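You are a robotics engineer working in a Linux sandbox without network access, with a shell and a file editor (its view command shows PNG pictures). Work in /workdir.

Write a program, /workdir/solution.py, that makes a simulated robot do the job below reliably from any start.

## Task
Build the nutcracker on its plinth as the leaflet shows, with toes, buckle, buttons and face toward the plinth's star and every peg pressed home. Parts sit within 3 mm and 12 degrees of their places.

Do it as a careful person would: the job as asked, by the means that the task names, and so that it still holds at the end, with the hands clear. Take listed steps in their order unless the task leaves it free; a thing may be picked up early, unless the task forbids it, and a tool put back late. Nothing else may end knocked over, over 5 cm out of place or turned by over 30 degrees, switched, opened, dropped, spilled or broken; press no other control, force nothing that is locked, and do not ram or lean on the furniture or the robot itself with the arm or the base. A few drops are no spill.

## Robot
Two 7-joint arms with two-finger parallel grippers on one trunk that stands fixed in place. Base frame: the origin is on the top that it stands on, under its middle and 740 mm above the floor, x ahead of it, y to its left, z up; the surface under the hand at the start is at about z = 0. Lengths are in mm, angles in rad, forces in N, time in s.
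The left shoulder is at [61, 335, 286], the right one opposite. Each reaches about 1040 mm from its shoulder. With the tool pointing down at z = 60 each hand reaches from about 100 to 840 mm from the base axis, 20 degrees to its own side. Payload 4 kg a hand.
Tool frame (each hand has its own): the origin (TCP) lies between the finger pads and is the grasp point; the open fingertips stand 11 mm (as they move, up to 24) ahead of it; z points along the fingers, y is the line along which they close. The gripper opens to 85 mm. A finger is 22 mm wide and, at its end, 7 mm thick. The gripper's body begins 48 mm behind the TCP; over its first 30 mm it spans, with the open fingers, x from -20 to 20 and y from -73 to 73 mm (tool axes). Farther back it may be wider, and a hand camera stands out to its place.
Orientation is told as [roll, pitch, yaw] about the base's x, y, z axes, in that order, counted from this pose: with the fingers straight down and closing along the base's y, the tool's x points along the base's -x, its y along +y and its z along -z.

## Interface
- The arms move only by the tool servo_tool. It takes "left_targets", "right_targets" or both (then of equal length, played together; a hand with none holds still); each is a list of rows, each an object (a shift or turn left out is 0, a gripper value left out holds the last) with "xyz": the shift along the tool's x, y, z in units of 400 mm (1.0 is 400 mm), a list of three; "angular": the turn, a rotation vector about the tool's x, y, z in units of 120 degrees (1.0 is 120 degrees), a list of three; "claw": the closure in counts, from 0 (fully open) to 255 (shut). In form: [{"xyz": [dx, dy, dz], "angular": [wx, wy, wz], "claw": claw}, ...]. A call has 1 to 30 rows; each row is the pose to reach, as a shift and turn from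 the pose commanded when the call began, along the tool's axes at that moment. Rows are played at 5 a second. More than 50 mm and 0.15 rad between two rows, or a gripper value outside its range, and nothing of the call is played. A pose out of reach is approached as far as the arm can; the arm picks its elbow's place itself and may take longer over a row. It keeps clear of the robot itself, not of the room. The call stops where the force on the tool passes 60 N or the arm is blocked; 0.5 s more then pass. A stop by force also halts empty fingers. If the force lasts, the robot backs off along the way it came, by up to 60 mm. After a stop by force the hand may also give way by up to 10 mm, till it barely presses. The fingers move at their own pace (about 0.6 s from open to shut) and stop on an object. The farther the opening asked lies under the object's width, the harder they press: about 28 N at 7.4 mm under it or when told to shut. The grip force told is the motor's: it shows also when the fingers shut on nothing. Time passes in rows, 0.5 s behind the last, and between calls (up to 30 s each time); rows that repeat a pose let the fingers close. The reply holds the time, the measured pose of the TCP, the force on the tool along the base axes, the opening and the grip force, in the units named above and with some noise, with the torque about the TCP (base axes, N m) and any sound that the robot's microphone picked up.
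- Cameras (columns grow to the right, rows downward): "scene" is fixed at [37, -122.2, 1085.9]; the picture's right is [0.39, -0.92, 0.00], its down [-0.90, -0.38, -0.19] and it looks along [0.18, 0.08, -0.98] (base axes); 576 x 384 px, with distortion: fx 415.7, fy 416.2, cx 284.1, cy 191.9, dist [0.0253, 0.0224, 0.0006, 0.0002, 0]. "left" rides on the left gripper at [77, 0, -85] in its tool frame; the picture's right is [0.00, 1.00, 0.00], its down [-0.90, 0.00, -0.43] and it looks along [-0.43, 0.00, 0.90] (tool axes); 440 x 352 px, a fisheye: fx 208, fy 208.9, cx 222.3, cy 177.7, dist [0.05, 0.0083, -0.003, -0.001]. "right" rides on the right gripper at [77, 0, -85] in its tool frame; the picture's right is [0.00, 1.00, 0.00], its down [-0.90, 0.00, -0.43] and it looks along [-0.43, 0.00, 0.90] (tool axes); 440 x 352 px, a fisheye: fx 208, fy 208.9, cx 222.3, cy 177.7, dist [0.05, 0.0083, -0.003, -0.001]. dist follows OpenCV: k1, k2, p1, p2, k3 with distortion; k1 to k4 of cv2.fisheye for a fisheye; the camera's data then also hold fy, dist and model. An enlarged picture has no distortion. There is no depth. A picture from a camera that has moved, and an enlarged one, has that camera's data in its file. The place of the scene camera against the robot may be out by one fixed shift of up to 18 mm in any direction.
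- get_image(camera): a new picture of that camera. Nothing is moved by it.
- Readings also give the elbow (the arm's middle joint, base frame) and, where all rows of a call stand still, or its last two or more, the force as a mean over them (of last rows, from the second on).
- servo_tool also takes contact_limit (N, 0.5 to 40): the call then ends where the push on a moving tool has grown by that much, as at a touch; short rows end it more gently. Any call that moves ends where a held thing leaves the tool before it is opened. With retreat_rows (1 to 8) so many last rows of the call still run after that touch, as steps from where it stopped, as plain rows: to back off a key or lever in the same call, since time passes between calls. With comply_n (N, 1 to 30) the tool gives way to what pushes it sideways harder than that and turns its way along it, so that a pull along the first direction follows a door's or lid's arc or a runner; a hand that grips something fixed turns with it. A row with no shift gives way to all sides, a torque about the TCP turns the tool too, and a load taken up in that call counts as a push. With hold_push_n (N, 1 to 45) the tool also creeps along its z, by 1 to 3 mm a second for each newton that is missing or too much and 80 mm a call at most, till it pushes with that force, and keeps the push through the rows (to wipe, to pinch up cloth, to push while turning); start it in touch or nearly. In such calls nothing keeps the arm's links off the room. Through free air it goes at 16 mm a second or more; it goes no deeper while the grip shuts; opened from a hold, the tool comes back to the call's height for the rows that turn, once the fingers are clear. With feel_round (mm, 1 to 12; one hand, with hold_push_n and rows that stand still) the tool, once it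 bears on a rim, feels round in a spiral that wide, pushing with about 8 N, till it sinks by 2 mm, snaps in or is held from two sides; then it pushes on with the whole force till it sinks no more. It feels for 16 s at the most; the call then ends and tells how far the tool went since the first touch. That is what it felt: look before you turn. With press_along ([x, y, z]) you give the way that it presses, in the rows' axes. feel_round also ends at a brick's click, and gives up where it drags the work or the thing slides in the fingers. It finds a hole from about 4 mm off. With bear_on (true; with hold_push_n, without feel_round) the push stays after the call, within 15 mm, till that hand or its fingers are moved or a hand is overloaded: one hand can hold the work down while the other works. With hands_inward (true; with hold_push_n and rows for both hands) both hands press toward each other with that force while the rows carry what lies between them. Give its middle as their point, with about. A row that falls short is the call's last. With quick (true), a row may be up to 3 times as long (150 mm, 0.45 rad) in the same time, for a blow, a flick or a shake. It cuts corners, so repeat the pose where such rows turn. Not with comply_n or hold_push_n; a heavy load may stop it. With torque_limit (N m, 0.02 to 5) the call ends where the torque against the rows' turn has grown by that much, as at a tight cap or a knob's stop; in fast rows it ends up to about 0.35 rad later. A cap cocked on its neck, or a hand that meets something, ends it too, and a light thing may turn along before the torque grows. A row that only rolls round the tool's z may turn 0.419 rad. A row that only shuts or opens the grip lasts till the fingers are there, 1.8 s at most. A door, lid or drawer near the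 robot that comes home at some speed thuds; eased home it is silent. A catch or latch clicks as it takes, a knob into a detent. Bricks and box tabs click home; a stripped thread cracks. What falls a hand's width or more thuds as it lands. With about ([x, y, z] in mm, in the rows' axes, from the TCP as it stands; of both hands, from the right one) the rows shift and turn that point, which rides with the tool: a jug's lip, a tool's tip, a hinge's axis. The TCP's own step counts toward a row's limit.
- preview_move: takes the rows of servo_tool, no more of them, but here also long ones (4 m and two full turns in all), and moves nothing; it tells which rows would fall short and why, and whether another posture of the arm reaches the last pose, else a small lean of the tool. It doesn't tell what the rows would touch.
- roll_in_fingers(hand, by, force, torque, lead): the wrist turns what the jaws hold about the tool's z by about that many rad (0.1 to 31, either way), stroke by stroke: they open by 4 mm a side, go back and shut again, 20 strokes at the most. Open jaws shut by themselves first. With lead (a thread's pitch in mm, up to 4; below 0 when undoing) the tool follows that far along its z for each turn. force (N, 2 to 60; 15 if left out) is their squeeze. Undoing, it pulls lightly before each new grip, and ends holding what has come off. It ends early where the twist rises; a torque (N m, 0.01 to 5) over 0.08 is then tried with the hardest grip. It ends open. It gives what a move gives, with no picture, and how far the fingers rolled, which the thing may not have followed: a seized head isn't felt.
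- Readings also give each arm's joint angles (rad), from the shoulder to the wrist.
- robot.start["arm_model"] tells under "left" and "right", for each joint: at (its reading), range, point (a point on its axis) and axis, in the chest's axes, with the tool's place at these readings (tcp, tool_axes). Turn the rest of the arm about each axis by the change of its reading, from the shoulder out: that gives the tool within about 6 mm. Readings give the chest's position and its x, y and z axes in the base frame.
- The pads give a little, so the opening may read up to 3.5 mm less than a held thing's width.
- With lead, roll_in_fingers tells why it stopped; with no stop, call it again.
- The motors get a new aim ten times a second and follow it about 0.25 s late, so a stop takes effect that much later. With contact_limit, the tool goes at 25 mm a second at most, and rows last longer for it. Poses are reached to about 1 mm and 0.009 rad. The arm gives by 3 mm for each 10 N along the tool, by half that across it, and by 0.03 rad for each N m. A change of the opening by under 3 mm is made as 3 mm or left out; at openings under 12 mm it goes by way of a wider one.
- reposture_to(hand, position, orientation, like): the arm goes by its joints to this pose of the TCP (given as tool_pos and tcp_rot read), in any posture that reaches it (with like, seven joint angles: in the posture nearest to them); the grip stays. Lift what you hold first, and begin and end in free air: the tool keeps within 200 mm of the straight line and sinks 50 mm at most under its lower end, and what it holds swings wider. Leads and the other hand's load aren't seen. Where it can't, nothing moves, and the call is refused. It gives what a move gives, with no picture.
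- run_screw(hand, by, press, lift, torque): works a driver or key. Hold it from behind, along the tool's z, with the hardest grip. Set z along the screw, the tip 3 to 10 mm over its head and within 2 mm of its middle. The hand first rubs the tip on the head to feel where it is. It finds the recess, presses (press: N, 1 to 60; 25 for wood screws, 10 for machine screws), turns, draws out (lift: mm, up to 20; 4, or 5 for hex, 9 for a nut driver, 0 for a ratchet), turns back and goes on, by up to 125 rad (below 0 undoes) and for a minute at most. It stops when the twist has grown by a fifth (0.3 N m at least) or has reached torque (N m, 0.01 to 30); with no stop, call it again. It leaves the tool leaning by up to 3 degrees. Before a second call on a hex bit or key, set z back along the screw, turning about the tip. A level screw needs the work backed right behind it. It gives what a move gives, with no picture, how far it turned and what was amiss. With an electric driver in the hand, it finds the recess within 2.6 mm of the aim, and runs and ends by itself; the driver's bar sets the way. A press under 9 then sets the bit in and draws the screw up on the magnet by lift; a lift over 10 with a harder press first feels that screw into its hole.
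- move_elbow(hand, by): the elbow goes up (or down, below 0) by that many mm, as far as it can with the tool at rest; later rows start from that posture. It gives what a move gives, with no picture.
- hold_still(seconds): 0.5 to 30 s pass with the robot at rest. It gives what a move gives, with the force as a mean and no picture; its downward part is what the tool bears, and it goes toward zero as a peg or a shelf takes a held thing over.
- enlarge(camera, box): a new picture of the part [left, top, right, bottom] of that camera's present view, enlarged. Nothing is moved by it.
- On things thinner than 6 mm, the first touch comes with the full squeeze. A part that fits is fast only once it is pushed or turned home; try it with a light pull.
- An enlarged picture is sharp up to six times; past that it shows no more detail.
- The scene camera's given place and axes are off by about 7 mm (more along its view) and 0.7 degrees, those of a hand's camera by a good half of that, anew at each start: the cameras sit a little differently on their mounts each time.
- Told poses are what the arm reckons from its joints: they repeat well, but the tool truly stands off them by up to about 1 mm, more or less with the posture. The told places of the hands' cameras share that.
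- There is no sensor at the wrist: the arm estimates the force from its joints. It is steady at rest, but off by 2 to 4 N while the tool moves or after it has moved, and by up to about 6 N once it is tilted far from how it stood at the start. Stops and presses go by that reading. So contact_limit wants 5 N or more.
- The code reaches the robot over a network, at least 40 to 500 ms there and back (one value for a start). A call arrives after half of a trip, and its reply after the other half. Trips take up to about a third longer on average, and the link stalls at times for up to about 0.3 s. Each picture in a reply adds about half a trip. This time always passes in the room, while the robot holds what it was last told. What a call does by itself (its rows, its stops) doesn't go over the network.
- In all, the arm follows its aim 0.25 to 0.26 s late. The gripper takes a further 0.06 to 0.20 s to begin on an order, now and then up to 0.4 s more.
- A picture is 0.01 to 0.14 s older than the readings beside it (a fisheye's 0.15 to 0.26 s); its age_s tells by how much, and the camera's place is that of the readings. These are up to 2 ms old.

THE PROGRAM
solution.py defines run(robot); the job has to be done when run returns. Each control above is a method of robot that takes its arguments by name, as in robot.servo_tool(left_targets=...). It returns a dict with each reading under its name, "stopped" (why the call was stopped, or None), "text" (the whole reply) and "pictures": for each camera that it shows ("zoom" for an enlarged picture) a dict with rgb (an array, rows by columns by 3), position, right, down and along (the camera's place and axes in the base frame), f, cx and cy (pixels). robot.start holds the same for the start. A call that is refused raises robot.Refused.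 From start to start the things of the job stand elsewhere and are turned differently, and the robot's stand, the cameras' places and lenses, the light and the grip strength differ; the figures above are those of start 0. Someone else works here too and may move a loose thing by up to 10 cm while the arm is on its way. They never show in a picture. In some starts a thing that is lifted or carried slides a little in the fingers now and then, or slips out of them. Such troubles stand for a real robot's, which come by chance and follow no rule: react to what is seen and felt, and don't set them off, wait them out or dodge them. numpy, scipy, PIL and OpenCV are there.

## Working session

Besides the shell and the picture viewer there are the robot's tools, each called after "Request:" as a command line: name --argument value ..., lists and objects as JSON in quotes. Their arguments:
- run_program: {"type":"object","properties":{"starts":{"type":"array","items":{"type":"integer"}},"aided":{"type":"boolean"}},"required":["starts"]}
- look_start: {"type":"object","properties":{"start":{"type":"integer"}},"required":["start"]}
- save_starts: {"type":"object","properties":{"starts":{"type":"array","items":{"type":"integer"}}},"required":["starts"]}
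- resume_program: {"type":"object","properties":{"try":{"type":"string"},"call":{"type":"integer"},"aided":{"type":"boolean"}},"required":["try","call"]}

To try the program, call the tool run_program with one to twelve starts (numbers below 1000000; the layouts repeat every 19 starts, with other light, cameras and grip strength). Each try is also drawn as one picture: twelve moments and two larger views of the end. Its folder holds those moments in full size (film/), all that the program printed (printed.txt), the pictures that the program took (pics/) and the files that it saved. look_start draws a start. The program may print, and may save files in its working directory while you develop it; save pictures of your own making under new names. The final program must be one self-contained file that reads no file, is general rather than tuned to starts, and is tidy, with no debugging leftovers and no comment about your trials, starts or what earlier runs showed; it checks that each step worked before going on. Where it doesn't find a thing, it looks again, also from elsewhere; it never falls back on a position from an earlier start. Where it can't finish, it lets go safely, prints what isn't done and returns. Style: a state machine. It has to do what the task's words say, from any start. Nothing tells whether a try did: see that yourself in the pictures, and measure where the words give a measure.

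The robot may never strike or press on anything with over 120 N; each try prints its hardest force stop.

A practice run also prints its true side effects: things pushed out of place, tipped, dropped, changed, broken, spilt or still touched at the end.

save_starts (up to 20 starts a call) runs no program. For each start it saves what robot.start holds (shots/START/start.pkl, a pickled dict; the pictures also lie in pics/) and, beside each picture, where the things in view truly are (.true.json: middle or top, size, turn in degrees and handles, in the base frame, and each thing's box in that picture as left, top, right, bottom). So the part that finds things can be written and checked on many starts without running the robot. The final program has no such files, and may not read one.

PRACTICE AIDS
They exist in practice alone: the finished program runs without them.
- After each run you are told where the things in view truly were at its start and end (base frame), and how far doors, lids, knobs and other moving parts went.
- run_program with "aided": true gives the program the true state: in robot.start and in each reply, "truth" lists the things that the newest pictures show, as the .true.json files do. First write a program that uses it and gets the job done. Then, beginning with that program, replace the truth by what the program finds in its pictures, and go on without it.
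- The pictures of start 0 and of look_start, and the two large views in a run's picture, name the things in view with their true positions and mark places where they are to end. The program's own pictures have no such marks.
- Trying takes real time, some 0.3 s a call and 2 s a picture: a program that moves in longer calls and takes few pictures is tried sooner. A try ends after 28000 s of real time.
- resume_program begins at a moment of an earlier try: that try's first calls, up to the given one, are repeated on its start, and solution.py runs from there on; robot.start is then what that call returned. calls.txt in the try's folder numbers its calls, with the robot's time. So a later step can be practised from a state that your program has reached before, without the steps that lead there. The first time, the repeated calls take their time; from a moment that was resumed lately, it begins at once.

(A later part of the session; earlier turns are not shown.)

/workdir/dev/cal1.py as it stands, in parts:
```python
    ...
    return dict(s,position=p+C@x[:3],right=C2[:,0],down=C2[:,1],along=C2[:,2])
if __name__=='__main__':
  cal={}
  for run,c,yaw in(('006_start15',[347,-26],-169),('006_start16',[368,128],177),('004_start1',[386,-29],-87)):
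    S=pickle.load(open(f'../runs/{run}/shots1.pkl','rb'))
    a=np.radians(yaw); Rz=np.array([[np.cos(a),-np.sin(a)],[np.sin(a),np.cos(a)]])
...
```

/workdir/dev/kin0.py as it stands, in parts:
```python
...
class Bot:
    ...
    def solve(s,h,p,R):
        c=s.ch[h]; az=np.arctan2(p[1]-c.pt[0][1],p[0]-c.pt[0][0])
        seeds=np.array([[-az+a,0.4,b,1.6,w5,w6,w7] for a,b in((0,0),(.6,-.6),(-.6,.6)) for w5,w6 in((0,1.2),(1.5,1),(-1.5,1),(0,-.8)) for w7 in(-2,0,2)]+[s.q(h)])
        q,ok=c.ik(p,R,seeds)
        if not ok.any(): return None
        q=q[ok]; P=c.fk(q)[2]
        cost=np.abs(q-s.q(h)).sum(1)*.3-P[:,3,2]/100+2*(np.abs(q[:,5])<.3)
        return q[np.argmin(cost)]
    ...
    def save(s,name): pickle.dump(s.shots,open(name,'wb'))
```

```bash
cd /workdir/dev; cat > p0_head.py <<'E'
"""Builds the wooden nutcracker on its plinth with two arms and their hand cameras."""
import itertools

import cv2
import numpy as np
from scipy.spatial import ConvexHull
from scipy.spatial.transform import Rotation

HANDS = ("left", "right")
UP = np.array([0.0, 0.0, 1.0])


# ---------------------------------------------------------------- rigid transforms

def unit(v):
    v = np.asarray(v, float)
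    return v / (np.linalg.norm(v, axis=-1, keepdims=True) + 1e-12)


def turn(rotvec):
    return Rotation.from_rotvec(rotvec).as_matrix()


def turn_about(axis, degrees):
    return turn(np.multiply.outer(np.radians(degrees), np.eye(3)["xyz".index(axis)]))


def rotvec_of(rot):
    return Rotation.from_matrix(rot).as_rotvec()


def pose_of(place=(0, 0, 0), rot=np.eye(3)):
    """A 4 x 4 pose, or a stack of them."""
    place, rot = np.asarray(place, float), np.asarray(rot, float)
    pose = np.zeros(np.broadcast_shapes(place.shape[:-1], rot.shape[:-2]) + (4, 4))
    pose[..., :3, :3], pose[..., :3, 3], pose[..., 3, 3] = rot, place, 1
    return pose


def inverse(pose):
    rot = np.swapaxes(pose[..., :3, :3], -1, -2)
    return pose_of(-(rot @ pose[..., :3, 3:])[..., 0], rot)


def carry(pose, points):
    return np.asarray(points, float) @ np.swapaxes(pose[..., :3, :3], -1, -2) + (
        pose[..., None, :3, 3] if np.ndim(points) > 1 else pose[..., :3, 3])


def shifted(pose, by):
    return pose_of(pose[..., :3, 3] + by, pose[..., :3, :3])


def nudged(pose, twist, pivot):
    """The pose, shifted and turned about a pivot, all in the base frame."""
    rot = turn(twist[..., 3:])
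    place = (rot @ (pose[..., :3, 3] - pivot)[..., None])[..., 0] + pivot + twist[..., :3]
    return pose_of(place, rot @ pose[..., :3, :3])


def degrees_between(a, b):
    return np.degrees(np.arccos(np.clip(np.sum(unit(a) * unit(b), -1), -1, 1)))


def gap_between(a, b):
    """Distance (mm) and angle (degrees) between two poses."""
    return (np.linalg.norm(a[:3, 3] - b[:3, 3]),
            np.degrees(np.linalg.norm(rotvec_of(a[:3, :3].T @ b[:3, :3]))))

E
cat > p1_solid.py <<'E'

# ---------------------------------------------------------------- shapes

PAINTS = ("table", "wood", "green", "red", "blue", "gold", "white", "black", "skin", "hole", "hand")
PAINT = {name: index for index, name in enumerate(PAINTS)}
NOTHING = len(PAINTS)


class Solid:
    """The convex hull of some points, in one paint."""

    def __init__(self, points, paint):
        points = np.unique(np.round(np.asarray(points, float), 6), axis=0)
        hull = ConvexHull(points)
        self.paint = PAINT[paint]
        self.corners = points[hull.vertices]
        self.triangles, self.triangle_normals = points[hull.simplices], hull.equations[:, :3]
        _, first = np.unique(np.round(hull.equations, 4) + 0.0, axis=0, return_index=True)
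        self.planes = hull.equations[first]
        self.centre = (points.min(0) + points.max(0)) / 2
        self.radius = np.linalg.norm(points - self.centre, axis=1).max() + 1e-3
        face, corner = np.nonzero(hull.neighbors > np.arange(len(hull.simplices))[:, None])
        normals = hull.equations[np.stack([face, hull.neighbors[face, corner]], 1), :3]
        ends = points[hull.simplices[face[:, None], (corner[:, None] + [1, 2]) % 3]]
        bent = np.sum(normals[:, 0] * normals[:, 1], 1) < 0.9999
        self.edges, self.edge_normals = ends[bent], normals[bent]


def outline(radius, half=(0, 0), at=(0, 0), sides=32):
    """A circle, or a rectangle of that half size grown by the radius."""
    angle = (np.arange(sides) + 0.5) * 2 * np.pi / sides
    way = np.stack([np.cos(angle), np.sin(angle)], 1)
    grow = 1 / np.cos(np.pi / sides) if any(half) else 1 + (np.pi / sides) ** 2 / 3
    return way * radius * grow + np.sign(way) * half + at


def loft(paint, *rings, half=(0, 0), at=(0, 0), sides=32):
    """A convex upright body through (height, radius) rings."""
    return Solid([(x, y, z) for z, r in rings for x, y in outline(r, half, at, sides)], paint)


def block(paint, xs, ys, zs, rounding=0.0):
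    low, high = np.array([xs, ys, zs], float).T
    if not rounding:
        return Solid(list(itertools.product(xs, ys, zs)), paint)
    ways = unit([w for w in itertools.product((-1, -1e-6, 1e-6, 1), repeat=3) if max(np.abs(w)) == 1])
    return Solid(np.where(ways > 0, high - rounding, low + rounding) + np.round(ways, 4) * rounding, paint)


def stud(paint, at, radii):
    ways = unit([w for w in itertools.product((-1, 0, 1), repeat=3) if any(w)])
    return Solid(np.add(at, ways * radii * 1.04), paint)


def peg(root, tip, radius=4.0, at=(0, 0)):
    return loft("wood", (root, radius), (tip + np.sign(root - tip) * 1.2, radius), (tip, radius - 0.9),
                at=at, sides=20)


def hole(z, radius=4.1, at=(0, 0)):
    return loft("hole", (z - 0.03, radius), (z + 0.03, radius), at=at, sides=20)


class Shape:
    """A rigid thing made of solids."""

    def __init__(self, solids):
        self.solids = solids
        self.corners = np.concatenate([s.corners for s in solids])
        self.centre = (self.corners.min(0) + self.corners.max(0)) / 2
        self.radius = np.linalg.norm(self.corners - self.centre, axis=1).max()
        self.edges = np.concatenate([s.edges for s in solids])
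        self.edge_normals = np.concatenate([s.edge_normals for s in solids])
        self.sharp = np.sum(self.edge_normals[:, 0] * self.edge_normals[:, 1], 1) < 0.6
        self._skins = {}

    def cast(self, origin, rays):
        """Distance, paint and normal of what unit rays from one origin meet first."""
        depth, paint = np.full(len(rays), np.inf), np.full(len(rays), NOTHING)
        normal = np.zeros((len(rays), 3))
        for solid in self.solids:
            to = solid.centre - origin
            near = np.nonzero(to @ to - (rays @ to) ** 2 < solid.radius ** 2)[0]
            if not len(near):
                continue
            slope = rays[near] @ solid.planes[:, :3].T
            reach = -(solid.planes[:, :3] @ origin + solid.planes[:, 3]) / np.where(slope == 0, 1e-12, slope)
            entries = np.where(slope < 0, reach, -np.inf)
            face = entries.argmax(1)
            entry = entries[np.arange(len(near)), face]
            hit = (entry > 0) & (entry < np.where(slope >= 0, reach, np.inf).min(1)) & (entry < depth[near])
            near = near[hit]
            depth[near], paint[near], normal[near] = entry[hit], solid.paint, solid.planes[face[hit], :3]
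        return depth, paint, normal

    def distance(self, points):
        """About how far points lie outside (below 0: inside)."""
        return np.min([(points @ s.planes[:, :3].T + s.planes[:, 3]).max(-1) for s in self.solids], 0)

    def skin(self, count):
        """About so many points spread over the outside: places, normals, paints and the area of each."""
        if count not in self._skins:
            random = np.random.default_rng(0)
            triangles = np.concatenate([s.triangles for s in self.solids])
            normals = np.concatenate([s.triangle_normals for s in self.solids])
            paints = np.concatenate([[s.paint] * len(s.triangles) for s in self.solids])
            areas = np.linalg.norm(np.cross(*np.moveaxis(triangles[:, 1:] - triangles[:, :1], 1, 0)), axis=1) / 2
            drawn = count * 8
            pick = np.searchsorted(np.cumsum(areas), (np.arange(drawn) + 0.5) / drawn * areas.sum())
            points = np.einsum("nk,nkd->nd", random.dirichlet((1, 1, 1), drawn), triangles[pick])
            outer = np.nonzero(self.distance(points + normals[pick] * 0.02) > 0)[0]
            chosen, apart = [], np.full(len(outer), np.inf)
            for _ in range(count):
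                chosen.append(outer[apart.argmax()])
                apart = np.minimum(apart, np.sum((points[outer] - points[chosen[-1]]) ** 2, 1))
            self._skins[count] = (points[chosen], normals[pick[chosen]], paints[pick[chosen]],
                                  areas.sum() * len(outer) / drawn / count)
        return self._skins[count]

E
cat > models0.py <<'E'
# parametric models for measuring: name -> (params, builder)
def mirror(solids):
    return [Solid(s.corners*[-1,1,1],PAINTS[s.paint]) for s in solids]
def b_plinth(p):
    star=[Solid([(x,y,12+z) for y in(-50,-50.8) for x,z in [(0,0)]+[(r*np.sin(a+d),r*np.cos(a+d)) for r,d in((3.4,-np.pi/5),(p['sr'],0),(3.4,np.pi/5))]],'gold') for a in np.arange(5)*2*np.pi/5]
    return [loft('green',(0,p['cr']),(24,p['cr']),half=(70-p['cr'],50-p['cr']),sides=16),hole(24,p['hr'],(p['lx'],p['ly'])),hole(24,p['hr'],(-p['lx'],p['ly'])),hole(24,p['hr'],(p['dx'],p['dy'])),hole(24,p['sh'],(p['sx'],p['sy']))]+star
def b_leg(p):
    return [peg(0,-10),loft('black',(0,p['r0']),(p['z1'],p['r0']),(p['z2'],p['r2'])),loft('black',(p['z2'],p['r2']),(p['z3'],p['r3'])),loft('gold',(p['z3'],p['rg']),(p['z4'],p['rg'])),
            loft('white',(p['z4'],p['r4']),(p['z5'],p['r5'])),peg(p['z5'],72),block('black',(-p['tw'],p['tw']),(-p['tl'],0),(0,p['th']),p['tr'])]
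def b_waist(p):
    return [loft('blue',(0,21),(p['z1'],21),half=(10,0)),loft('blue',(p['z1'],p['r1']),(p['z2'],p['r1']),half=(p['h1'],0)),loft('black',(p['z2'],p['r2']),(26,p['r2']),half=(p['h2'],0)),
      block('gold',(-p['bw'],p['bw']),(-p['by'],-18),(p['b0'],p['b1'])),block('black',(-p['bw']+2,p['bw']-2),(-p['by']-.1,-18),(p['b0']+2,p['b1']-2))]+[hole(0,p['hr'],(s*p['lx'],0)) for s in(-1,1)]+[hole(26,p['hr'],(s*p['cx'],0)) for s in(-1,1)]
def b_coat(p):
    zs=[p['bz']+k*p['bd'] for k in(-1,0,1)]
    return [loft('red',(0,20),(p['h'],20),half=(11,0)),hole(p['h'],p['hr'])]+[peg(0,p['h']-58,at=(s*p['cx'],0)) for s in(-1,1)]+[block('hole',(s*p['sx']-p['sw'],s*p['sx']+p['sw']),(-p['sl'],p['sl']),(p['h']-.03,p['h']+.03)) for s in(-1,1)]+\
      [stud('gold',(s*p['bx'],-20,z),(p['br'],1.5,p['br'])) for s in(-1,1) for z in zs]+[block('white',(-p['bx'],p['bx']),(-20.5,-19),(z-.8,z+.8)) for z in zs]
def b_head(p):
    hair=[(x,y,z) for z,r in((p['h0'],p['hr']-1.2),(p['h0']+2,p['hr']),(p['h1']-1.2,p['hr']),(p['h1'],p['hr']-1)) for a in np.radians(np.linspace(-p['ha'],180+p['ha'],21)) for x,y in[(r*np.cos(a),r*np.sin(a))]]
    return [peg(0,-10),loft('skin',(0,p['nr']),(p['z1'],p['nr'])),loft('skin',(p['z1'],p['r1']),(p['z2'],p['r']),(40,p['r'])),hole(40,p['ho']),Solid(hair,'white'),
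      block('white',(-p['bw'],p['bw']),(-p['by'],-11),(p['b0'],p['b1']),1),block('red',(-p['mw'],p['mw']),(-p['my'],-14),(p['b1']+.4,p['m1'])),block('white',(-5.8,5.8),(-p['my']-.3,-14),(p['b1']+1,p['m1']-.7)),
      Solid([(s*x,y,z) for s in(-1,1) for x,y,z in((11,-16,23.3),(8,-16,19.8),(11,-13,23.3),(8,-14,19.8),(0,-18,23),(0,-18,20))],'black'),Solid([(-2,-16,23),(2,-16,23),(0,-20.5,23),(0,-16.5,31)],'skin')]+\
      [stud('white',(s*p['ex'],-15,p['ez']),(3,2,3.3)) for s in(-1,1)]+[stud('black',(s*p['ex'],-16.5,p['ez']),(1.9,1,1.9)) for s in(-1,1)]
def b_hat(p):
    return [peg(0,-10),loft('black',(0,p['r0']),(p['z0'],p['r0'])),loft('black',(p['z0'],p['r1']),(p['z3'],p['r2'])),loft('black',(p['z4'],p['r3']),(42,p['r3'])),loft('gold',(p['z1'],p['g1']),(p['z2'],p['g1'])),loft('gold',(p['z3'],p['g2']),(p['z4'],p['g2'])),hole(42,p['hr'])]
def b_plume(p):
    return [peg(0,p['zb'],p['pr']),loft('white',(0,p['r0']),(p['z1'],p['r1']),(p['z2'],p['r2']),(p['z3'],p['r3']),(p['z4'],p['r4']),(p['zb']+36,p['r5']),sides=20),loft('red',(p['z1'],p['rb']),(p['zr'],p['rb']),sides=20)]
def b_drum(p):
    return [peg(0,-10),loft('red',(0,p['r']),(p['z1'],p['r'])),loft('blue',(0,p['rb']),(26,p['rb'])),loft('red',(p['z2'],p['r']),(p['z3'],p['r'])),loft('white',(25,p['rw']),(26.3,p['rw']))]
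def epaulette(p):
    return [block('gold',(p['e0'],p['e0']+34),(-9,9),(0,p['eh']),p['er']),Solid([(s*(p['tw']-c),t*(p['tl']-c),z) for s in(-1,1) for t in(-1,1) for z,c in((0,0),(1-p['td'],0),(-p['td'],.9))],'wood')]
def b_straight(p):
    at=(p['ax'],0)
    return epaulette(p)+[loft('red',(0,p['r0']),(p['z1'],p['r1']),at=at,sides=20),loft('gold',(p['z1'],p['rc']),(p['z2'],p['rc']),at=at,sides=20),loft('white',(p['z2'],p['w0']),(p['z3'],p['w1']),(p['z4'],p['w1']),(p['eh']-60,p['w2']),at=at,sides=20)]
def b_bent(p):
    at=(p['ax'],0)
    return mirror(epaulette(p)+[loft('red',(0,p['r0']),(p['z1'],p['r1']),at=at,sides=20),block('red',(p['ax']-p['fw'],p['ax']+p['fw']),(-p['fl'],0),(p['z1'],p['fz']),1.8),loft('white',(p['h0'],p['hr']),(p['h1'],p['hr']),at=(p['ax'],p['hy']),sides=20),hole(p['h1'],p['ho'],(p['ax'],p['hy']))])
def b_staff(p):
    return [loft('gold',(-12,p['r']-1),(-10.5,p['r']),(p['z1'],p['r']),sides=16),loft('gold',(p['z1'],p['r1']),(p['z2'],7),(p['z3'],7),(174,p['r4']),sides=16)]
PAR=dict(
 plinth=dict(cr=6,hr=4.2,sh=4.2,lx=13,ly=12,dx=45,dy=-22,sx=-41,sy=-15,sr=8),
 leg=dict(r0=10,z1=9,z2=14,r2=9.3,z3=29.5,r3=10.3,rg=11.2,z4=33.5,r4=9.8,z5=63,r5=11,tw=8,tl=22,th=11,tr=2.5),
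 waist=dict(z1=11,z2=15,r1=20,h1=10,r2=19,h2=10,bw=7,by=20,b0=16,b1=25,hr=4.2,lx=13,cx=9),
 coat=dict(h=49,hr=4.2,cx=9,sx=23,sw=2.6,sl=5.1,bz=24,bd=12.5,bx=10,br=2.5),
 head=dict(h0=10,h1=39,hr=18,ha=20,nr=10,z1=9,r1=15,z2=11,r=17,ho=4.2,bw=7,by=19,b0=2,b1=14,mw=7,my=18,m1=19.5,ex=8,ez=31),
 hat=dict(r0=19.5,z0=3,r1=18,r2=19.8,r3=20,z1=3.5,z2=9,g1=19,z3=37,z4=41,g2=20.3,hr=3.2),
 plume=dict(zb=-9,pr=3,r0=5,z1=3,r1=7,z2=10,r2=7.5,z3=16,r3=6.5,z4=22,r4=4.5,r5=1.2,rb=7.5,zr=7),
 drum=dict(r=15.3,z1=4,z2=22,z3=25.8,rb=14.7,rw=13.5),
 straight=dict(e0=-7,eh=6,er=1.5,tw=2.5,tl=5,td=11,ax=17,r0=8,z1=-37,r1=6.8,rc=7.2,z2=-42,w0=5,z3=-46,z4=-49,w1=6.8,w2=3.5),
 bent=dict(e0=-7,eh=6,er=1.5,tw=2.5,tl=5,td=11,ax=17,r0=8,z1=-42,r1=6.8,fw=5.5,fl=18,fz=-31,h0=-43,h1=-31,hr=9,hy=-27,ho=4.7),
 staff=dict(r=3.5,z1=150,r1=5,z2=154,z3=163,r4=1.5))
BUILD={k:globals()['b_'+k] for k in PAR}
E
cat > p2_view.py <<'E'

# ---------------------------------------------------------------- pictures and edge fitting

class View:
    """A pinhole picture and the pose of the camera that took it."""

    def __init__(self, picture, pose, hand=None, hiders=()):
        self.rgb, self.pose, self.hand, self.hiders = picture["rgb"], pose, hand, list(hiders)
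        self.f, self.middle = picture["f"], np.array([picture["cx"], picture["cy"]])
        self.size = np.array(self.rgb.shape[1::-1])
        self.tone = np.log(cv2.GaussianBlur(self.rgb.astype(np.float32), (0, 0), 0.8) + 16)

    @property
    def eye(self):
        return self.pose[:3, 3]

    def project(self, points):
        local = (points - self.eye) @ self.pose[:3, :3]
        return local[..., :2] * (self.f / np.maximum(local[..., 2:], 1.0)) + self.middle

    def rays(self, pixels):
        flat = (pixels - self.middle) / self.f
        return unit(np.concatenate([flat, np.ones_like(flat[..., :1])], -1)) @ self.pose[:3, :3].T

    def inside(self, pixels, margin=0):
        return np.all((pixels >= margin) & (pixels <= self.size - 1 - margin), -1)

    def cast(self, bodies, pixels):
        """Distance, paint, normal and body number of what is seen at these pixels."""
        rays, count = self.rays(pixels), len(pixels)
        depth, paint = np.full(count, np.inf), np.full(count, NOTHING)
        normal, owner = np.zeros((count, 3)), np.full(count, -1)
        for number, body in enumerate(bodies):
            to, rot = body.centre - self.eye, body.pose[:3, :3]
            near = np.nonzero(to @ to - (rays @ to) ** 2 < body.shape.radius ** 2)[0]
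            if len(near):
                d, p, n = body.shape.cast((self.eye - body.pose[:3, 3]) @ rot, rays[near] @ rot)
                first = d < depth[near]
                near = near[first]
                depth[near], paint[near], normal[near], owner[near] = d[first], p[first], n[first] @ rot.T, number
        return depth, paint, normal, owner


class Body:
    """A shape at a pose."""

    def __init__(self, shape, pose):
        self.shape, self.pose = shape, pose

    @property
    def centre(self):
        return carry(self.pose, self.shape.centre)


def visible_edges(view, body, others, step=1.2):
    """Points on the edges of a body that show in a view, in the body's frame, with
    their normals in the picture, the paints on both sides and the length each stands for."""
    shape = body.shape
    eye = carry(inverse(body.pose), view.eye)
    facing = np.einsum("ekd,ed->ek", shape.edge_normals, eye - shape.edges[:, 0]) > 0
    edges = shape.edges[(facing[:, 0] != facing[:, 1]) | (facing[:, 0] & shape.sharp)]
    scale = view.f / np.linalg.norm(body.centre - view.eye)
    ends = view.project(carry(body.pose, edges.reshape(-1, 3))).reshape(-1, 2, 2)
    length = np.linalg.norm(ends[:, 1] - ends[:, 0], axis=1)
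    step = max(step * scale, 3.0)
    run = np.concatenate([[0], np.cumsum(length)])
    marks = np.arange(step / 2, run[-1], step)
    which = np.searchsorted(run, marks) - 1
    share = ((marks - run[which]) / length[which])[:, None]
    points = edges[which, 0] * (1 - share) + edges[which, 1] * share
    normals = unit(ends[which, 1] - ends[which, 0])[:, ::-1] * [1, -1]
    world = carry(body.pose, points)
    pixels, far = view.project(world), np.linalg.norm(world - view.eye, axis=1)
    keep = view.inside(pixels, 4) & (view.cast([body], pixels)[0] > far - 0.25)
    points, normals, pixels, far = points[keep], normals[keep], pixels[keep], far[keep]
    aside = normals * max(0.3 * scale, 0.8)
    bodies = [body] + others + view.hiders
    (d0, p0, n0, o0), (d1, p1, n1, o1) = view.cast(bodies, pixels - aside), view.cast(bodies, pixels + aside)
    hidden = ((o0 > 0) & (d0 < far - 2.5)) | ((o1 > 0) & (d1 < far - 2.5))
    for side in (-1, 1):
        hidden |= view.cast(view.hiders, pixels + side * normals * 1.5 * scale)[0] < far + 3
    with np.errstate(invalid="ignore"):
        differs = (p0 != p1) | (np.sum(n0 * n1, 1) < 0.6) | (np.abs(d0 - d1) > 6)
    keep = ~hidden & differs & ((o0 == 0) | (o1 == 0))
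    return points[keep], normals[keep], np.stack([p0, p1], 1)[keep], step / scale
E
cat > p2b_fit0.py <<'E'

def sample(image, pixels):
    flat = pixels.reshape(len(pixels), -1, 2).astype(np.float32)
    got = cv2.remap(image, flat[..., 0], flat[..., 1], cv2.INTER_LINEAR, borderMode=cv2.BORDER_REPLICATE)
    return got.reshape(pixels.shape[:-1] + image.shape[2:])


def edge_strength(view, pixels, normals, paints, reach):
    """How much each place along the normals looks like the edge between the paints."""
    steps = np.arange(-reach - 1, reach + 2.0)
    line = pixels[:, None] + normals[:, None] * steps[:, None]
    along = (normals[:, ::-1] * [1, -1])[:, None]
    before, middle, after = (sample(view.tone, line + along * k) for k in (-1.5, 0, 1.5))
    tone = (before + middle + after) / 3
    across = np.linalg.norm(tone[:, 2:] - tone[:, :-2], axis=2) / 2
    lengthwise = np.linalg.norm(after - before, axis=2)[:, 1:-1] / 3
    return steps[1:-1], across, np.ones_like(across) * (across > 1.5 * lengthwise)


def find_edges(view, pixels, normals, paints, reach):
    """Up to three candidate offsets (pixels) for each edge point, and their weights."""
    steps, strength, trust = edge_strength(view, pixels, normals, paints, reach + 1)
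    left, mid, right = strength[:, :-2], strength[:, 1:-1], strength[:, 2:]
    weight = np.where((mid > left) & (mid >= right), mid ** 2 / (mid ** 2 + 0.06 ** 2), 0) * trust[:, 1:-1]
    offset = steps[1:-1] + np.clip(0.5 * (left - right) / np.minimum(left - 2 * mid + right, -1e-9), -0.5, 0.5)
    best = np.argsort(-weight, 1)[:, :3]
    return np.take_along_axis(offset, best, 1), np.take_along_axis(weight, best, 1)


def fit(views, bodies, slack, fixed=(), reaches=(4, 2, 1, 0.6), view_slack=(0.3, 0.08), mount_slack=None):
    """Moves the bodies till their edges lie on those in the views.

    slack gives for each body how far it may be off (six values, mm and degrees, base axes). Each
    camera may be off by view_slack, and all of them together, as on their mount, by mount_slack.
    Returns, for each body, the share of its edges found and its covariance, then the mount's twist."""
    in_radians = np.array([1, 1, 1] + [np.pi / 180] * 3)
    spread = np.concatenate([np.array(s) * in_radians for s in slack] + [np.repeat(view_slack, 3) * in_radians]
                            * len(views) + [np.repeat(mount_slack or (1e-4, 1e-4), 3) * in_radians])
    total, mount = np.zeros(len(spread)), slice(-6, None)
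    for reach in reaches:
        batches = []
        for (v, view), (b, body) in itertools.product(enumerate(views), enumerate(bodies)):
            others = [o for o in bodies if o is not body] + list(fixed)
            points, normals, paints, length = visible_edges(view, body, others, max(1.0, body.shape.radius / 45))
            if len(points):
                scale = view.f / np.linalg.norm(body.centre - view.eye)
                pixels = view.project(carry(body.pose, points))
                offsets, weights = find_edges(view, pixels, normals, paints, int(np.ceil(reach * scale)) + 1)
                weights = weights * np.where(paints[:, :1] == paints[:, 1:], 0.5, 1)
                batches.append((v, b, points, normals, np.sum(pixels * normals, 1)[:, None] + offsets, weights, scale))
        for sharpness in (0.7, 0.5, 0.35, 0.35):
            hessian, pull = np.diag(spread ** -2.0), -total / spread ** 2
            found = np.zeros((len(bodies), len(views), 2))
            for v, b, points, normals, goals, weights, scale in batches:
                view, body = views[v], bodies[b]
                world = carry(body.pose, points)
                local = (world - view.eye) @ view.pose[:3, :3]
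                flat = local[:, :2] / local[:, 2:]
                misses = goals - np.sum((flat * view.f + view.middle) * normals, 1)[:, None]
                width = max(reach * sharpness * scale, 0.7)
                belief = weights * np.exp(-0.5 * (misses / width) ** 2)
                weight = belief.sum(1) / (belief.sum(1) + 0.15) * np.minimum(weights.max(1) * 1.5, 1)
                miss = np.sum(belief * misses, 1) / (belief.sum(1) + 1e-12)
                slope = np.c_[normals, -np.sum(normals * flat, 1)] * (view.f / local[:, 2:])
                outward = slope @ view.pose[:3, :3].T
                of_camera = -np.c_[slope, np.cross(local, slope)]
                jacobian = np.c_[outward, np.cross(world - body.centre, outward), of_camera, of_camera]
                index = np.r_[6 * b:6 * b + 6, 6 * (len(bodies) + v):6 * (len(bodies) + v) + 6, -6:0]
                weighted = jacobian.T * (weight / (2.0 * width) ** 2)
                hessian[np.ix_(index, index)] += weighted @ jacobian
                pull[index] += weighted @ miss
                found[b, v] = np.minimum(belief.max(1) * 2.5, 1).sum(), len(points)
            change = np.linalg.solve(hessian, pull)
            total += change
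            twists = change.reshape(-1, 6)
            for body, twist in zip(bodies, twists):
                body.pose = nudged(body.pose, twist, body.centre)
            for view, twist in zip(views, twists[len(bodies):-1] + twists[-1]):
                view.pose = view.pose @ pose_of(twist[:3], turn(twist[3:]))
    return found, np.linalg.inv(hessian), total[mount]
E
cat > dv.py <<'E'
import pickle,time,os
_D=os.path.dirname(os.path.abspath(__file__))
for _f in('p0_head','p1_solid','models0','p2_view','p2b_fit0'): exec(open(f'{_D}/{_f}.py').read())
from PIL import Image,ImageDraw
C0=Rotation.from_matrix(np.array([[0,1,0],[-0.9027,0,-0.4303],[-0.4303,0,0.9027]]).T).as_matrix()
MOUNT0=pose_of([77,0,-85],C0)
def overlay(view,bodies,scale=1,others=[],crop=None):
    im=cv2.resize(view.rgb,None,fx=scale,fy=scale,interpolation=cv2.INTER_CUBIC)
    for b in bodies:
        P,N,pa,_=visible_edges(view,b,[o for o in bodies if o is not b]+others,1.0)
        for u in (view.project(carry(b.pose,P))+.5)*scale-.5: cv2.circle(im,(int(u[0]*16),int(u[1]*16)),12,(0,255,255),-1,cv2.LINE_AA,4)
    return im
def sheet(ims,out='/workdir/v/a.png',cols=4,size=440,labels=None):
    rows=(len(ims)+cols-1)//cols; M=Image.new('RGB',(size*cols,size*rows))
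    for k,a in enumerate(ims):
        im=Image.fromarray(a); s=size/max(im.size)
        if s!=1: im=im.resize((int(im.width*s),int(im.height*s)),Image.LANCZOS)
        ImageDraw.Draw(im).text((3,3),str(labels[k] if labels else k),fill=(255,0,255)); M.paste(im,((k%cols)*size,(k//cols)*size))
    M.save(out)
E
cat > cal2.py <<'E'
from dv import *
RUNS={'006_start15':([347,-26],-169),'006_start16':([368,128],177),'004_start1':([386,-29],-87)}
def tune(name,items,iters=4,keys=None,free=True):
    """items: list of (views, pose). Gauss-Newton on the shape parameters with poses marginalised."""
    p=PAR[name]; keys=keys or list(p)
    for it in range(iters):
        sh=Shape(BUILD[name](p)); alt=[Shape(BUILD[name]({**p,k:p[k]+(.05 if k!='ha' else .2)})) for k in keys]
        H=np.eye(len(keys))*1.0; g=np.zeros(len(keys)); rs=[]
        for views,body in items:
            body.shape=sh; fit(views,[body],[[5]*6],reaches=(1.5,.8) if it<2 else (.6,),view_slack=(.3,.1))
            Js=[];Jp=[];R=[];W=[]
            for v in views:
                P,N,pa,_=visible_edges(v,body,[],.6)
                if not len(P): continue
                sc=v.f/np.linalg.norm(body.centre-v.eye); u=v.project(carry(body.pose,P))
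                off,w=find_edges(v,u,N,pa,int(2*sc)+1); wd=[.9,.6,.4,.3][min(it,3)]*sc
                bl=w*np.exp(-.5*(off/wd)**2); r=(bl*off).sum(1)/(bl.sum(1)+1e-9)/sc; ww=bl.sum(1)/(bl.sum(1)+.15)*w.max(1)
                # nearest model edge for each point
                a,b=sh.edges[:,0],sh.edges[:,1]; t=np.clip(np.einsum('ped,ed->pe',P[:,None]-a,b-a)/np.sum((b-a)**2,1),0,1)
                e=np.linalg.norm(P[:,None]-a-t[...,None]*(b-a),axis=2).argmin(1); t=t[np.arange(len(P)),e][:,None]
                J=[]
                for s2 in alt:
                    Q=np.zeros_like(P); so=np.repeat(np.arange(len(sh.solids)),[len(s.edges) for s in sh.solids])[e]
                    for k in np.unique(so):
                        c=s2.solids[k].corners; m=so==k
                        nn=lambda X:c[np.linalg.norm(X[:,None]-c,axis=2).argmin(1)]
                        Q[m]=nn(a[e[m]])*(1-t[m])+nn(b[e[m]])*t[m]
                    J.append(np.clip(np.sum((v.project(carry(body.pose,Q))-u)*N,1)/sc/.05,-3,3))
                Js.append(np.array(J).T); R.append(r); W.append(ww)
                Jp.append(np.array([np.sum((v.project(carry(nudged(body.pose,d*1e-3,body.centre),P))-u)*N,1)/sc/1e-3 for d in np.eye(6)]).T)
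            Js,Jp,R,W=map(np.concatenate,(Js,Jp,R,W))
            A=(Jp.T*W)@Jp+np.eye(6)*1e-3; B=(Js.T*W)@Jp
            H+=(Js.T*W)@Js-B@np.linalg.solve(A,B.T); g+=(Js.T*W)@R-B@np.linalg.solve(A,(Jp.T*W)@R); rs.append(np.sqrt((W*R*R).sum()/W.sum()))
        d=np.linalg.solve(H,g)
        for k,x in zip(keys,d): p[k]=round(float(p[k]+np.clip(x,-1.5,1.5)*(4 if k=='ha' else 1)),2)
    print(name,'rms',np.round(rs,2),p)
def load(run): return pickle.load(open(f'../runs/{run}/shots1.pkl','rb'))
if __name__=='__main__':
  for rep in range(2):
    cal={};items=[];ims=[]
    for run,(c,yaw) in RUNS.items():
        S=load(run)
        for h in HANDS:
            views=[View(s,pose_of(*s['tool'])@MOUNT0) for s in S if s['tag']=='plinth' and s['hand']==h]
            if not views: continue
            b=Body(Shape(BUILD['plinth'](PAR['plinth'])),pose_of(c+[0],turn_about('z',yaw))); t=time.time()
            v0=[v.pose for v in views]
            f,cov,m=fit(views,[b],[[5,5,.3,.1,.1,3]],reaches=(12,8,5,3,2,1,.6),mount_slack=(5,.6))
            M=pose_of(m[:3],turn(m[3:])); cal[run,h]=MOUNT0@M
            print(run,h,np.round(m[:3],2),np.round(np.degrees(m[3:]),2),np.round(b.pose[:3,3],2),np.round(f[0,:,0]/f[0,:,1],2),'nudge',np.round([gap_between(a@M,v.pose) for a,v in zip(v0,views)],2).max(0),round(time.time()-t,1))
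            items.append((views,b)); ims.append(overlay(views[4],[b]))
    tune('plinth',items)
  pickle.dump(cal,open('cal.pkl','wb')); sheet(ims[:3],cols=3)
E
python3 cal2.py
```

```text
006_start15 left [ 2.05 -2.55 -1.  ] [-0.34 -0.05 -0.41] [ 3.4631e+02 -2.4840e+01 -3.0000e-02] [0.98 0.98 0.98 0.9  0.9  0.94] nudge [0.27 0.08] 0.2
006_start15 right [1.58 0.13 5.15] [-0.55 -0.12 -0.05] [ 3.4734e+02 -2.6690e+01  4.0000e-02] [0.95 0.95 0.96 0.93 0.85 0.94] nudge [0.32 0.06] 0.2
006_start16 left [2.25 0.95 0.99] [ 0.11 -0.17  0.08] [ 3.6730e+02  1.2768e+02 -8.0000e-02] [0.82 0.86 0.83 0.79 0.7  0.93] nudge [0.18 0.08] 0.2
006_start16 right [ 3.1  -2.18  2.19] [-0.2   0.46 -0.13] [368.3 127.8  -0. ] [0.95 0.94 0.97 0.85 0.83 0.95] nudge [0.26 0.06] 0.2
004_start1 left [-1.53 -3.56 -5.26] [-0.01 -0.05  0.07] [ 3.8725e+02 -2.8920e+01  7.0000e-02] [0.95 0.96 0.96 0.89 0.78 0.88] nudge [0.28 0.05] 0.2
plinth rms [0.11 0.13 0.17 0.11 0.12] {'cr': 6.88, 'hr': 3.75, 'sh': 3.91, 'lx': 13.02, 'ly': 12.05, 'dx': 44.1, 'dy': -22.0, 'sx': -41.09, 'sy': -14.99, 'sr': 8.11}
006_start15 left [ 2.18 -2.45 -0.94] [-0.32 -0.08 -0.32] [ 3.4625e+02 -2.4820e+01 -2.0000e-02] [1.   0.99 1.   0.95 0.93 0.89] nudge [0.29 0.08] 0.2
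006_start15 right [1.85 0.07 5.23] [-0.57 -0.2   0.05] [ 3.4726e+02 -2.6680e+01  5.0000e-02] [1.   0.99 1.   0.98 0.89 0.96] nudge [0.34 0.05] 0.2
006_start16 left [2.64 0.8  1.08] [ 0.07 -0.28  0.22] [ 3.6723e+02  1.2768e+02 -5.0000e-02] [0.93 0.96 0.96 0.93 0.8  0.99] nudge [0.14 0.08] 0.2
006_start16 right [ 3.2  -2.08  2.24] [-0.18  0.43 -0.08] [3.6824e+02 1.2781e+02 1.0000e-02] [0.98 0.98 0.99 0.93 0.87 0.97] nudge [0.29 0.06] 0.2
004_start1 left [-1.6  -3.49 -5.18] [ 0.01 -0.03  0.1 ] [ 3.8723e+02 -2.8970e+01  6.0000e-02] [0.99 1.   1.   0.92 0.83 0.91] nudge [0.28 0.06] 0.2
plinth rms [0.1  0.13 0.17 0.1  0.12] {'cr': 6.89, 'hr': 3.75, 'sh': 3.91, 'lx': 13.02, 'ly': 12.05, 'dx': 44.1, 'dy': -22.01, 'sx': -41.1, 'sy': -14.99, 'sr': 8.1}
```

```bash
cd /workdir/dev; python3 - <<'E'
s=open('p2_view.py').read()
s=s.replace("self.tone = np.log(cv2.GaussianBlur(self.rgb.astype(np.float32), (0, 0), 0.8) + 16)","self.tone = cv2.GaussianBlur(self.rgb.astype(np.float32), (0, 0), 0.8)")
open('p2_view.py','w').write(s)
s=open('p2b_fit0.py').read()
s=s.replace("    return steps[1:-1], across, np.ones_like(across) * (across > 1.5 * lengthwise)","    level = np.linalg.norm(tone[:, 1:-1], axis=2) + 40\n    trust = across ** 2 / (across ** 2 + (0.035 * level) ** 2) * (across > 1.5 * lengthwise)\n    return steps[1:-1], across, trust")
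s=s.replace("weight = np.where((mid > left) & (mid >= right), mid ** 2 / (mid ** 2 + 0.06 ** 2), 0) * trust[:, 1:-1]","weight = ((mid > left) & (mid >= right)) * trust[:, 1:-1]")
open('p2b_fit0.py','w').write(s)
E
python3 cal2.py | tail -6
cat > cal3.py <<'E'
from cal2 import *
import sys
cal=pickle.load(open('cal.pkl','rb'))
def Rz(a): return turn_about('z',a)
NAMES={'leg':'leg','belted waist':'waist','buttoned coat':'coat','bearded head':'head','tall hat':'hat','hat plume':'plume','straight arm':'straight','bent arm':'bent','long staff':'staff'}
REST={'006_start15':dict(leg=([315.5,285,15],-90),waist=([380,176,15],-20),head=([425,330,15],-90),hat=([315,-230,15],-90),straight=([435,-299,73],-90),bent=([435,-251,73],-90),staff=([436,-415,15],-90)),
      '006_start16':dict(coat=([426,382,15],-91),head=([428,531,15],-91),plume=([315,-190,15],-90))}
def fingers(w):
    tip=11+np.sqrt(57.5**2-(37-(85-w)/2)**2)-44
    return Shape([block('hand',(-11,11),sorted((s*w/2,s*(w/2+7))),(tip-38,tip)) for s in(-1,1)]+[block('hand',(-8,8),sorted((s*(w/2+7),s*(w/2+16))),(tip-50,tip-6)) for s in(-1,1)])
W=dict(leg=21.6,waist=38,coat=40,head=34,hat=40,plume=14.8,straight=18,bent=18,staff=14)
items={k:[] for k in PAR}
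for run in REST:
    S=load(run)
    for tag,n in NAMES.items():
        if n not in REST[run]: continue
        own=[s for s in S if s['tag']==tag+' own'][0]; T=pose_of(*own['tool']); G=inverse(T)@pose_of(REST[run][n][0],Rz(REST[run][n][1]))
        hid=[Body(fingers(W[n]),np.eye(4))]
        views=[View(own,cal[run,own['hand']],hiders=hid)]+[View(s,inverse(pose_of(*s['other']))@pose_of(*s['tool'])@cal[run,s['hand']],hiders=hid) for s in S if s['tag']==tag]
        b=Body(Shape(BUILD[n](PAR[n])),G); fit(views,[b],[[1.5]*3+[2]*3],reaches=(4,3,2,1),view_slack=(1.5,.3)); items[n].append((views,b))
S=load('004_start1')
for tags,n,P,R in((['coat'],'coat',[425,181,15],Rz(-90)),(['waist'],'waist',[394,262,15],Rz(75)),(['drum'],'drum',[315,-310,15],Rz(0)),(['bent'],'bent',[435,-251,73],Rz(-90))):
    V=[s for s in S if s['tag'] in tags]
    if n=='waist': V=[V[i] for i in(0,1,2,4,5)]
    if n=='drum': V=[V[i] for i in(0,1,2,4)]
    views=[View(s,pose_of(*s['tool'])@cal.get(('004_start1',s['hand']),MOUNT0)) for s in V]
    b=Body(Shape(BUILD[n](PAR[n])),pose_of(P,R)); fit(views,[b],[[1]*3+[1]*3],reaches=(8,6,4,3,2,1),view_slack=(.6,.1),mount_slack=(4,.4) if V[0]['hand']=='right' else None); items[n].append((views,b))
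ims=[]
for n in sys.argv[1].split(','):
    tune(n,items[n],5,[k for k in PAR[n] if not(n=='staff' and k in('z3','r4'))])
    ims+=[overlay(v,[b]) for vs,b in items[n] for v in vs][:6]
    while len(ims)%6: ims.append(np.zeros((8,8,3),np.uint8))
sheet(ims,cols=6,size=320)
E
python3 cal3.py leg,waist,coat,head,hat
```

```text
006_start15 left [ 2.2  -2.29 -0.77] [-0.27 -0.08 -0.36] [ 3.4625e+02 -2.4860e+01 -1.0000e-02] [1.   0.99 1.   0.93 0.93 0.92] nudge [0.3  0.08] 0.2
006_start15 right [1.81 0.26 5.47] [-0.51 -0.19 -0.04] [ 3.4726e+02 -2.6740e+01  7.0000e-02] [0.99 0.99 1.   0.95 0.89 0.96] nudge [0.29 0.05] 0.2
006_start16 left [2.57 1.03 1.46] [ 0.15 -0.26  0.14] [ 3.6724e+02  1.2764e+02 -2.0000e-02] [0.89 0.95 0.92 0.9  0.81 0.98] nudge [0.14 0.07] 0.2
006_start16 right [ 3.15 -1.94  2.51] [-0.14  0.44 -0.14] [3.6826e+02 1.2778e+02 4.0000e-02] [0.98 0.98 0.99 0.9  0.85 0.95] nudge [0.3  0.05] 0.2
004_start1 left [-1.84 -3.34 -4.93] [ 0.06  0.03 -0.  ] [ 3.8717e+02 -2.8990e+01  8.0000e-02] [1.   1.   1.   0.91 0.84 0.91] nudge [0.32 0.07] 0.2
plinth rms [0.09 0.11 0.13 0.09 0.1 ] {'cr': 6.85, 'hr': 3.95, 'sh': 4.1, 'lx': 12.99, 'ly': 12.01, 'dx': 44.04, 'dy': -21.98, 'sx': -40.99, 'sy': -14.98, 'sr': 7.81}
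leg rms [0.12] {'r0': 10.44, 'z1': 7.85, 'z2': 12.83, 'r2': 9.37, 'z3': 29.19, 'r3': 10.86, 'rg': 11.15, 'z4': 33.33, 'r4': 9.42, 'z5': 62.47, 'r5': 11.02, 'tw': 7.87, 'tl': 21.99, 'th': 9.92, 'tr': 3.32}
waist rms [0.09 0.13] {'z1': 10.98, 'z2': 15.04, 'r1': 19.93, 'h1': 10.07, 'r2': 19.05, 'h2': 10.0, 'bw': 7.05, 'by': 19.96, 'b0': 15.66, 'b1': 25.28, 'hr': 4.17, 'lx': 12.98, 'cx': 9.0}
coat rms [0.13 0.1 ] {'h': 48.48, 'hr': 4.11, 'cx': 9.02, 'sx': 22.98, 'sw': 2.62, 'sl': 5.09, 'bz': 22.36, 'bd': 12.11, 'bx': 10.07, 'br': 2.54}
head rms [0.15 0.17] {'h0': 10.02, 'h1': 40.13, 'hr': 17.8, 'ha': 16.02, 'nr': 9.9, 'z1': 9.98, 'r1': 15.04, 'z2': 11.73, 'r': 17.05, 'ho': 4.29, 'bw': 6.98, 'by': 18.52, 'b0': 2.14, 'b1': 14.09, 'mw': 6.97, 'my': 17.62, 'm1': 19.68, 'ex': 7.2, 'ez': 31.13}
hat rms [0.12] {'r0': 19.34, 'z0': 3.92, 'r1': 17.98, 'r2': 20.11, 'r3': 20.19, 'z1': 3.96, 'z2': 9.09, 'g1': 18.91, 'z3': 37.08, 'z4': 41.93, 'g2': 20.13, 'hr': 3.35}
```

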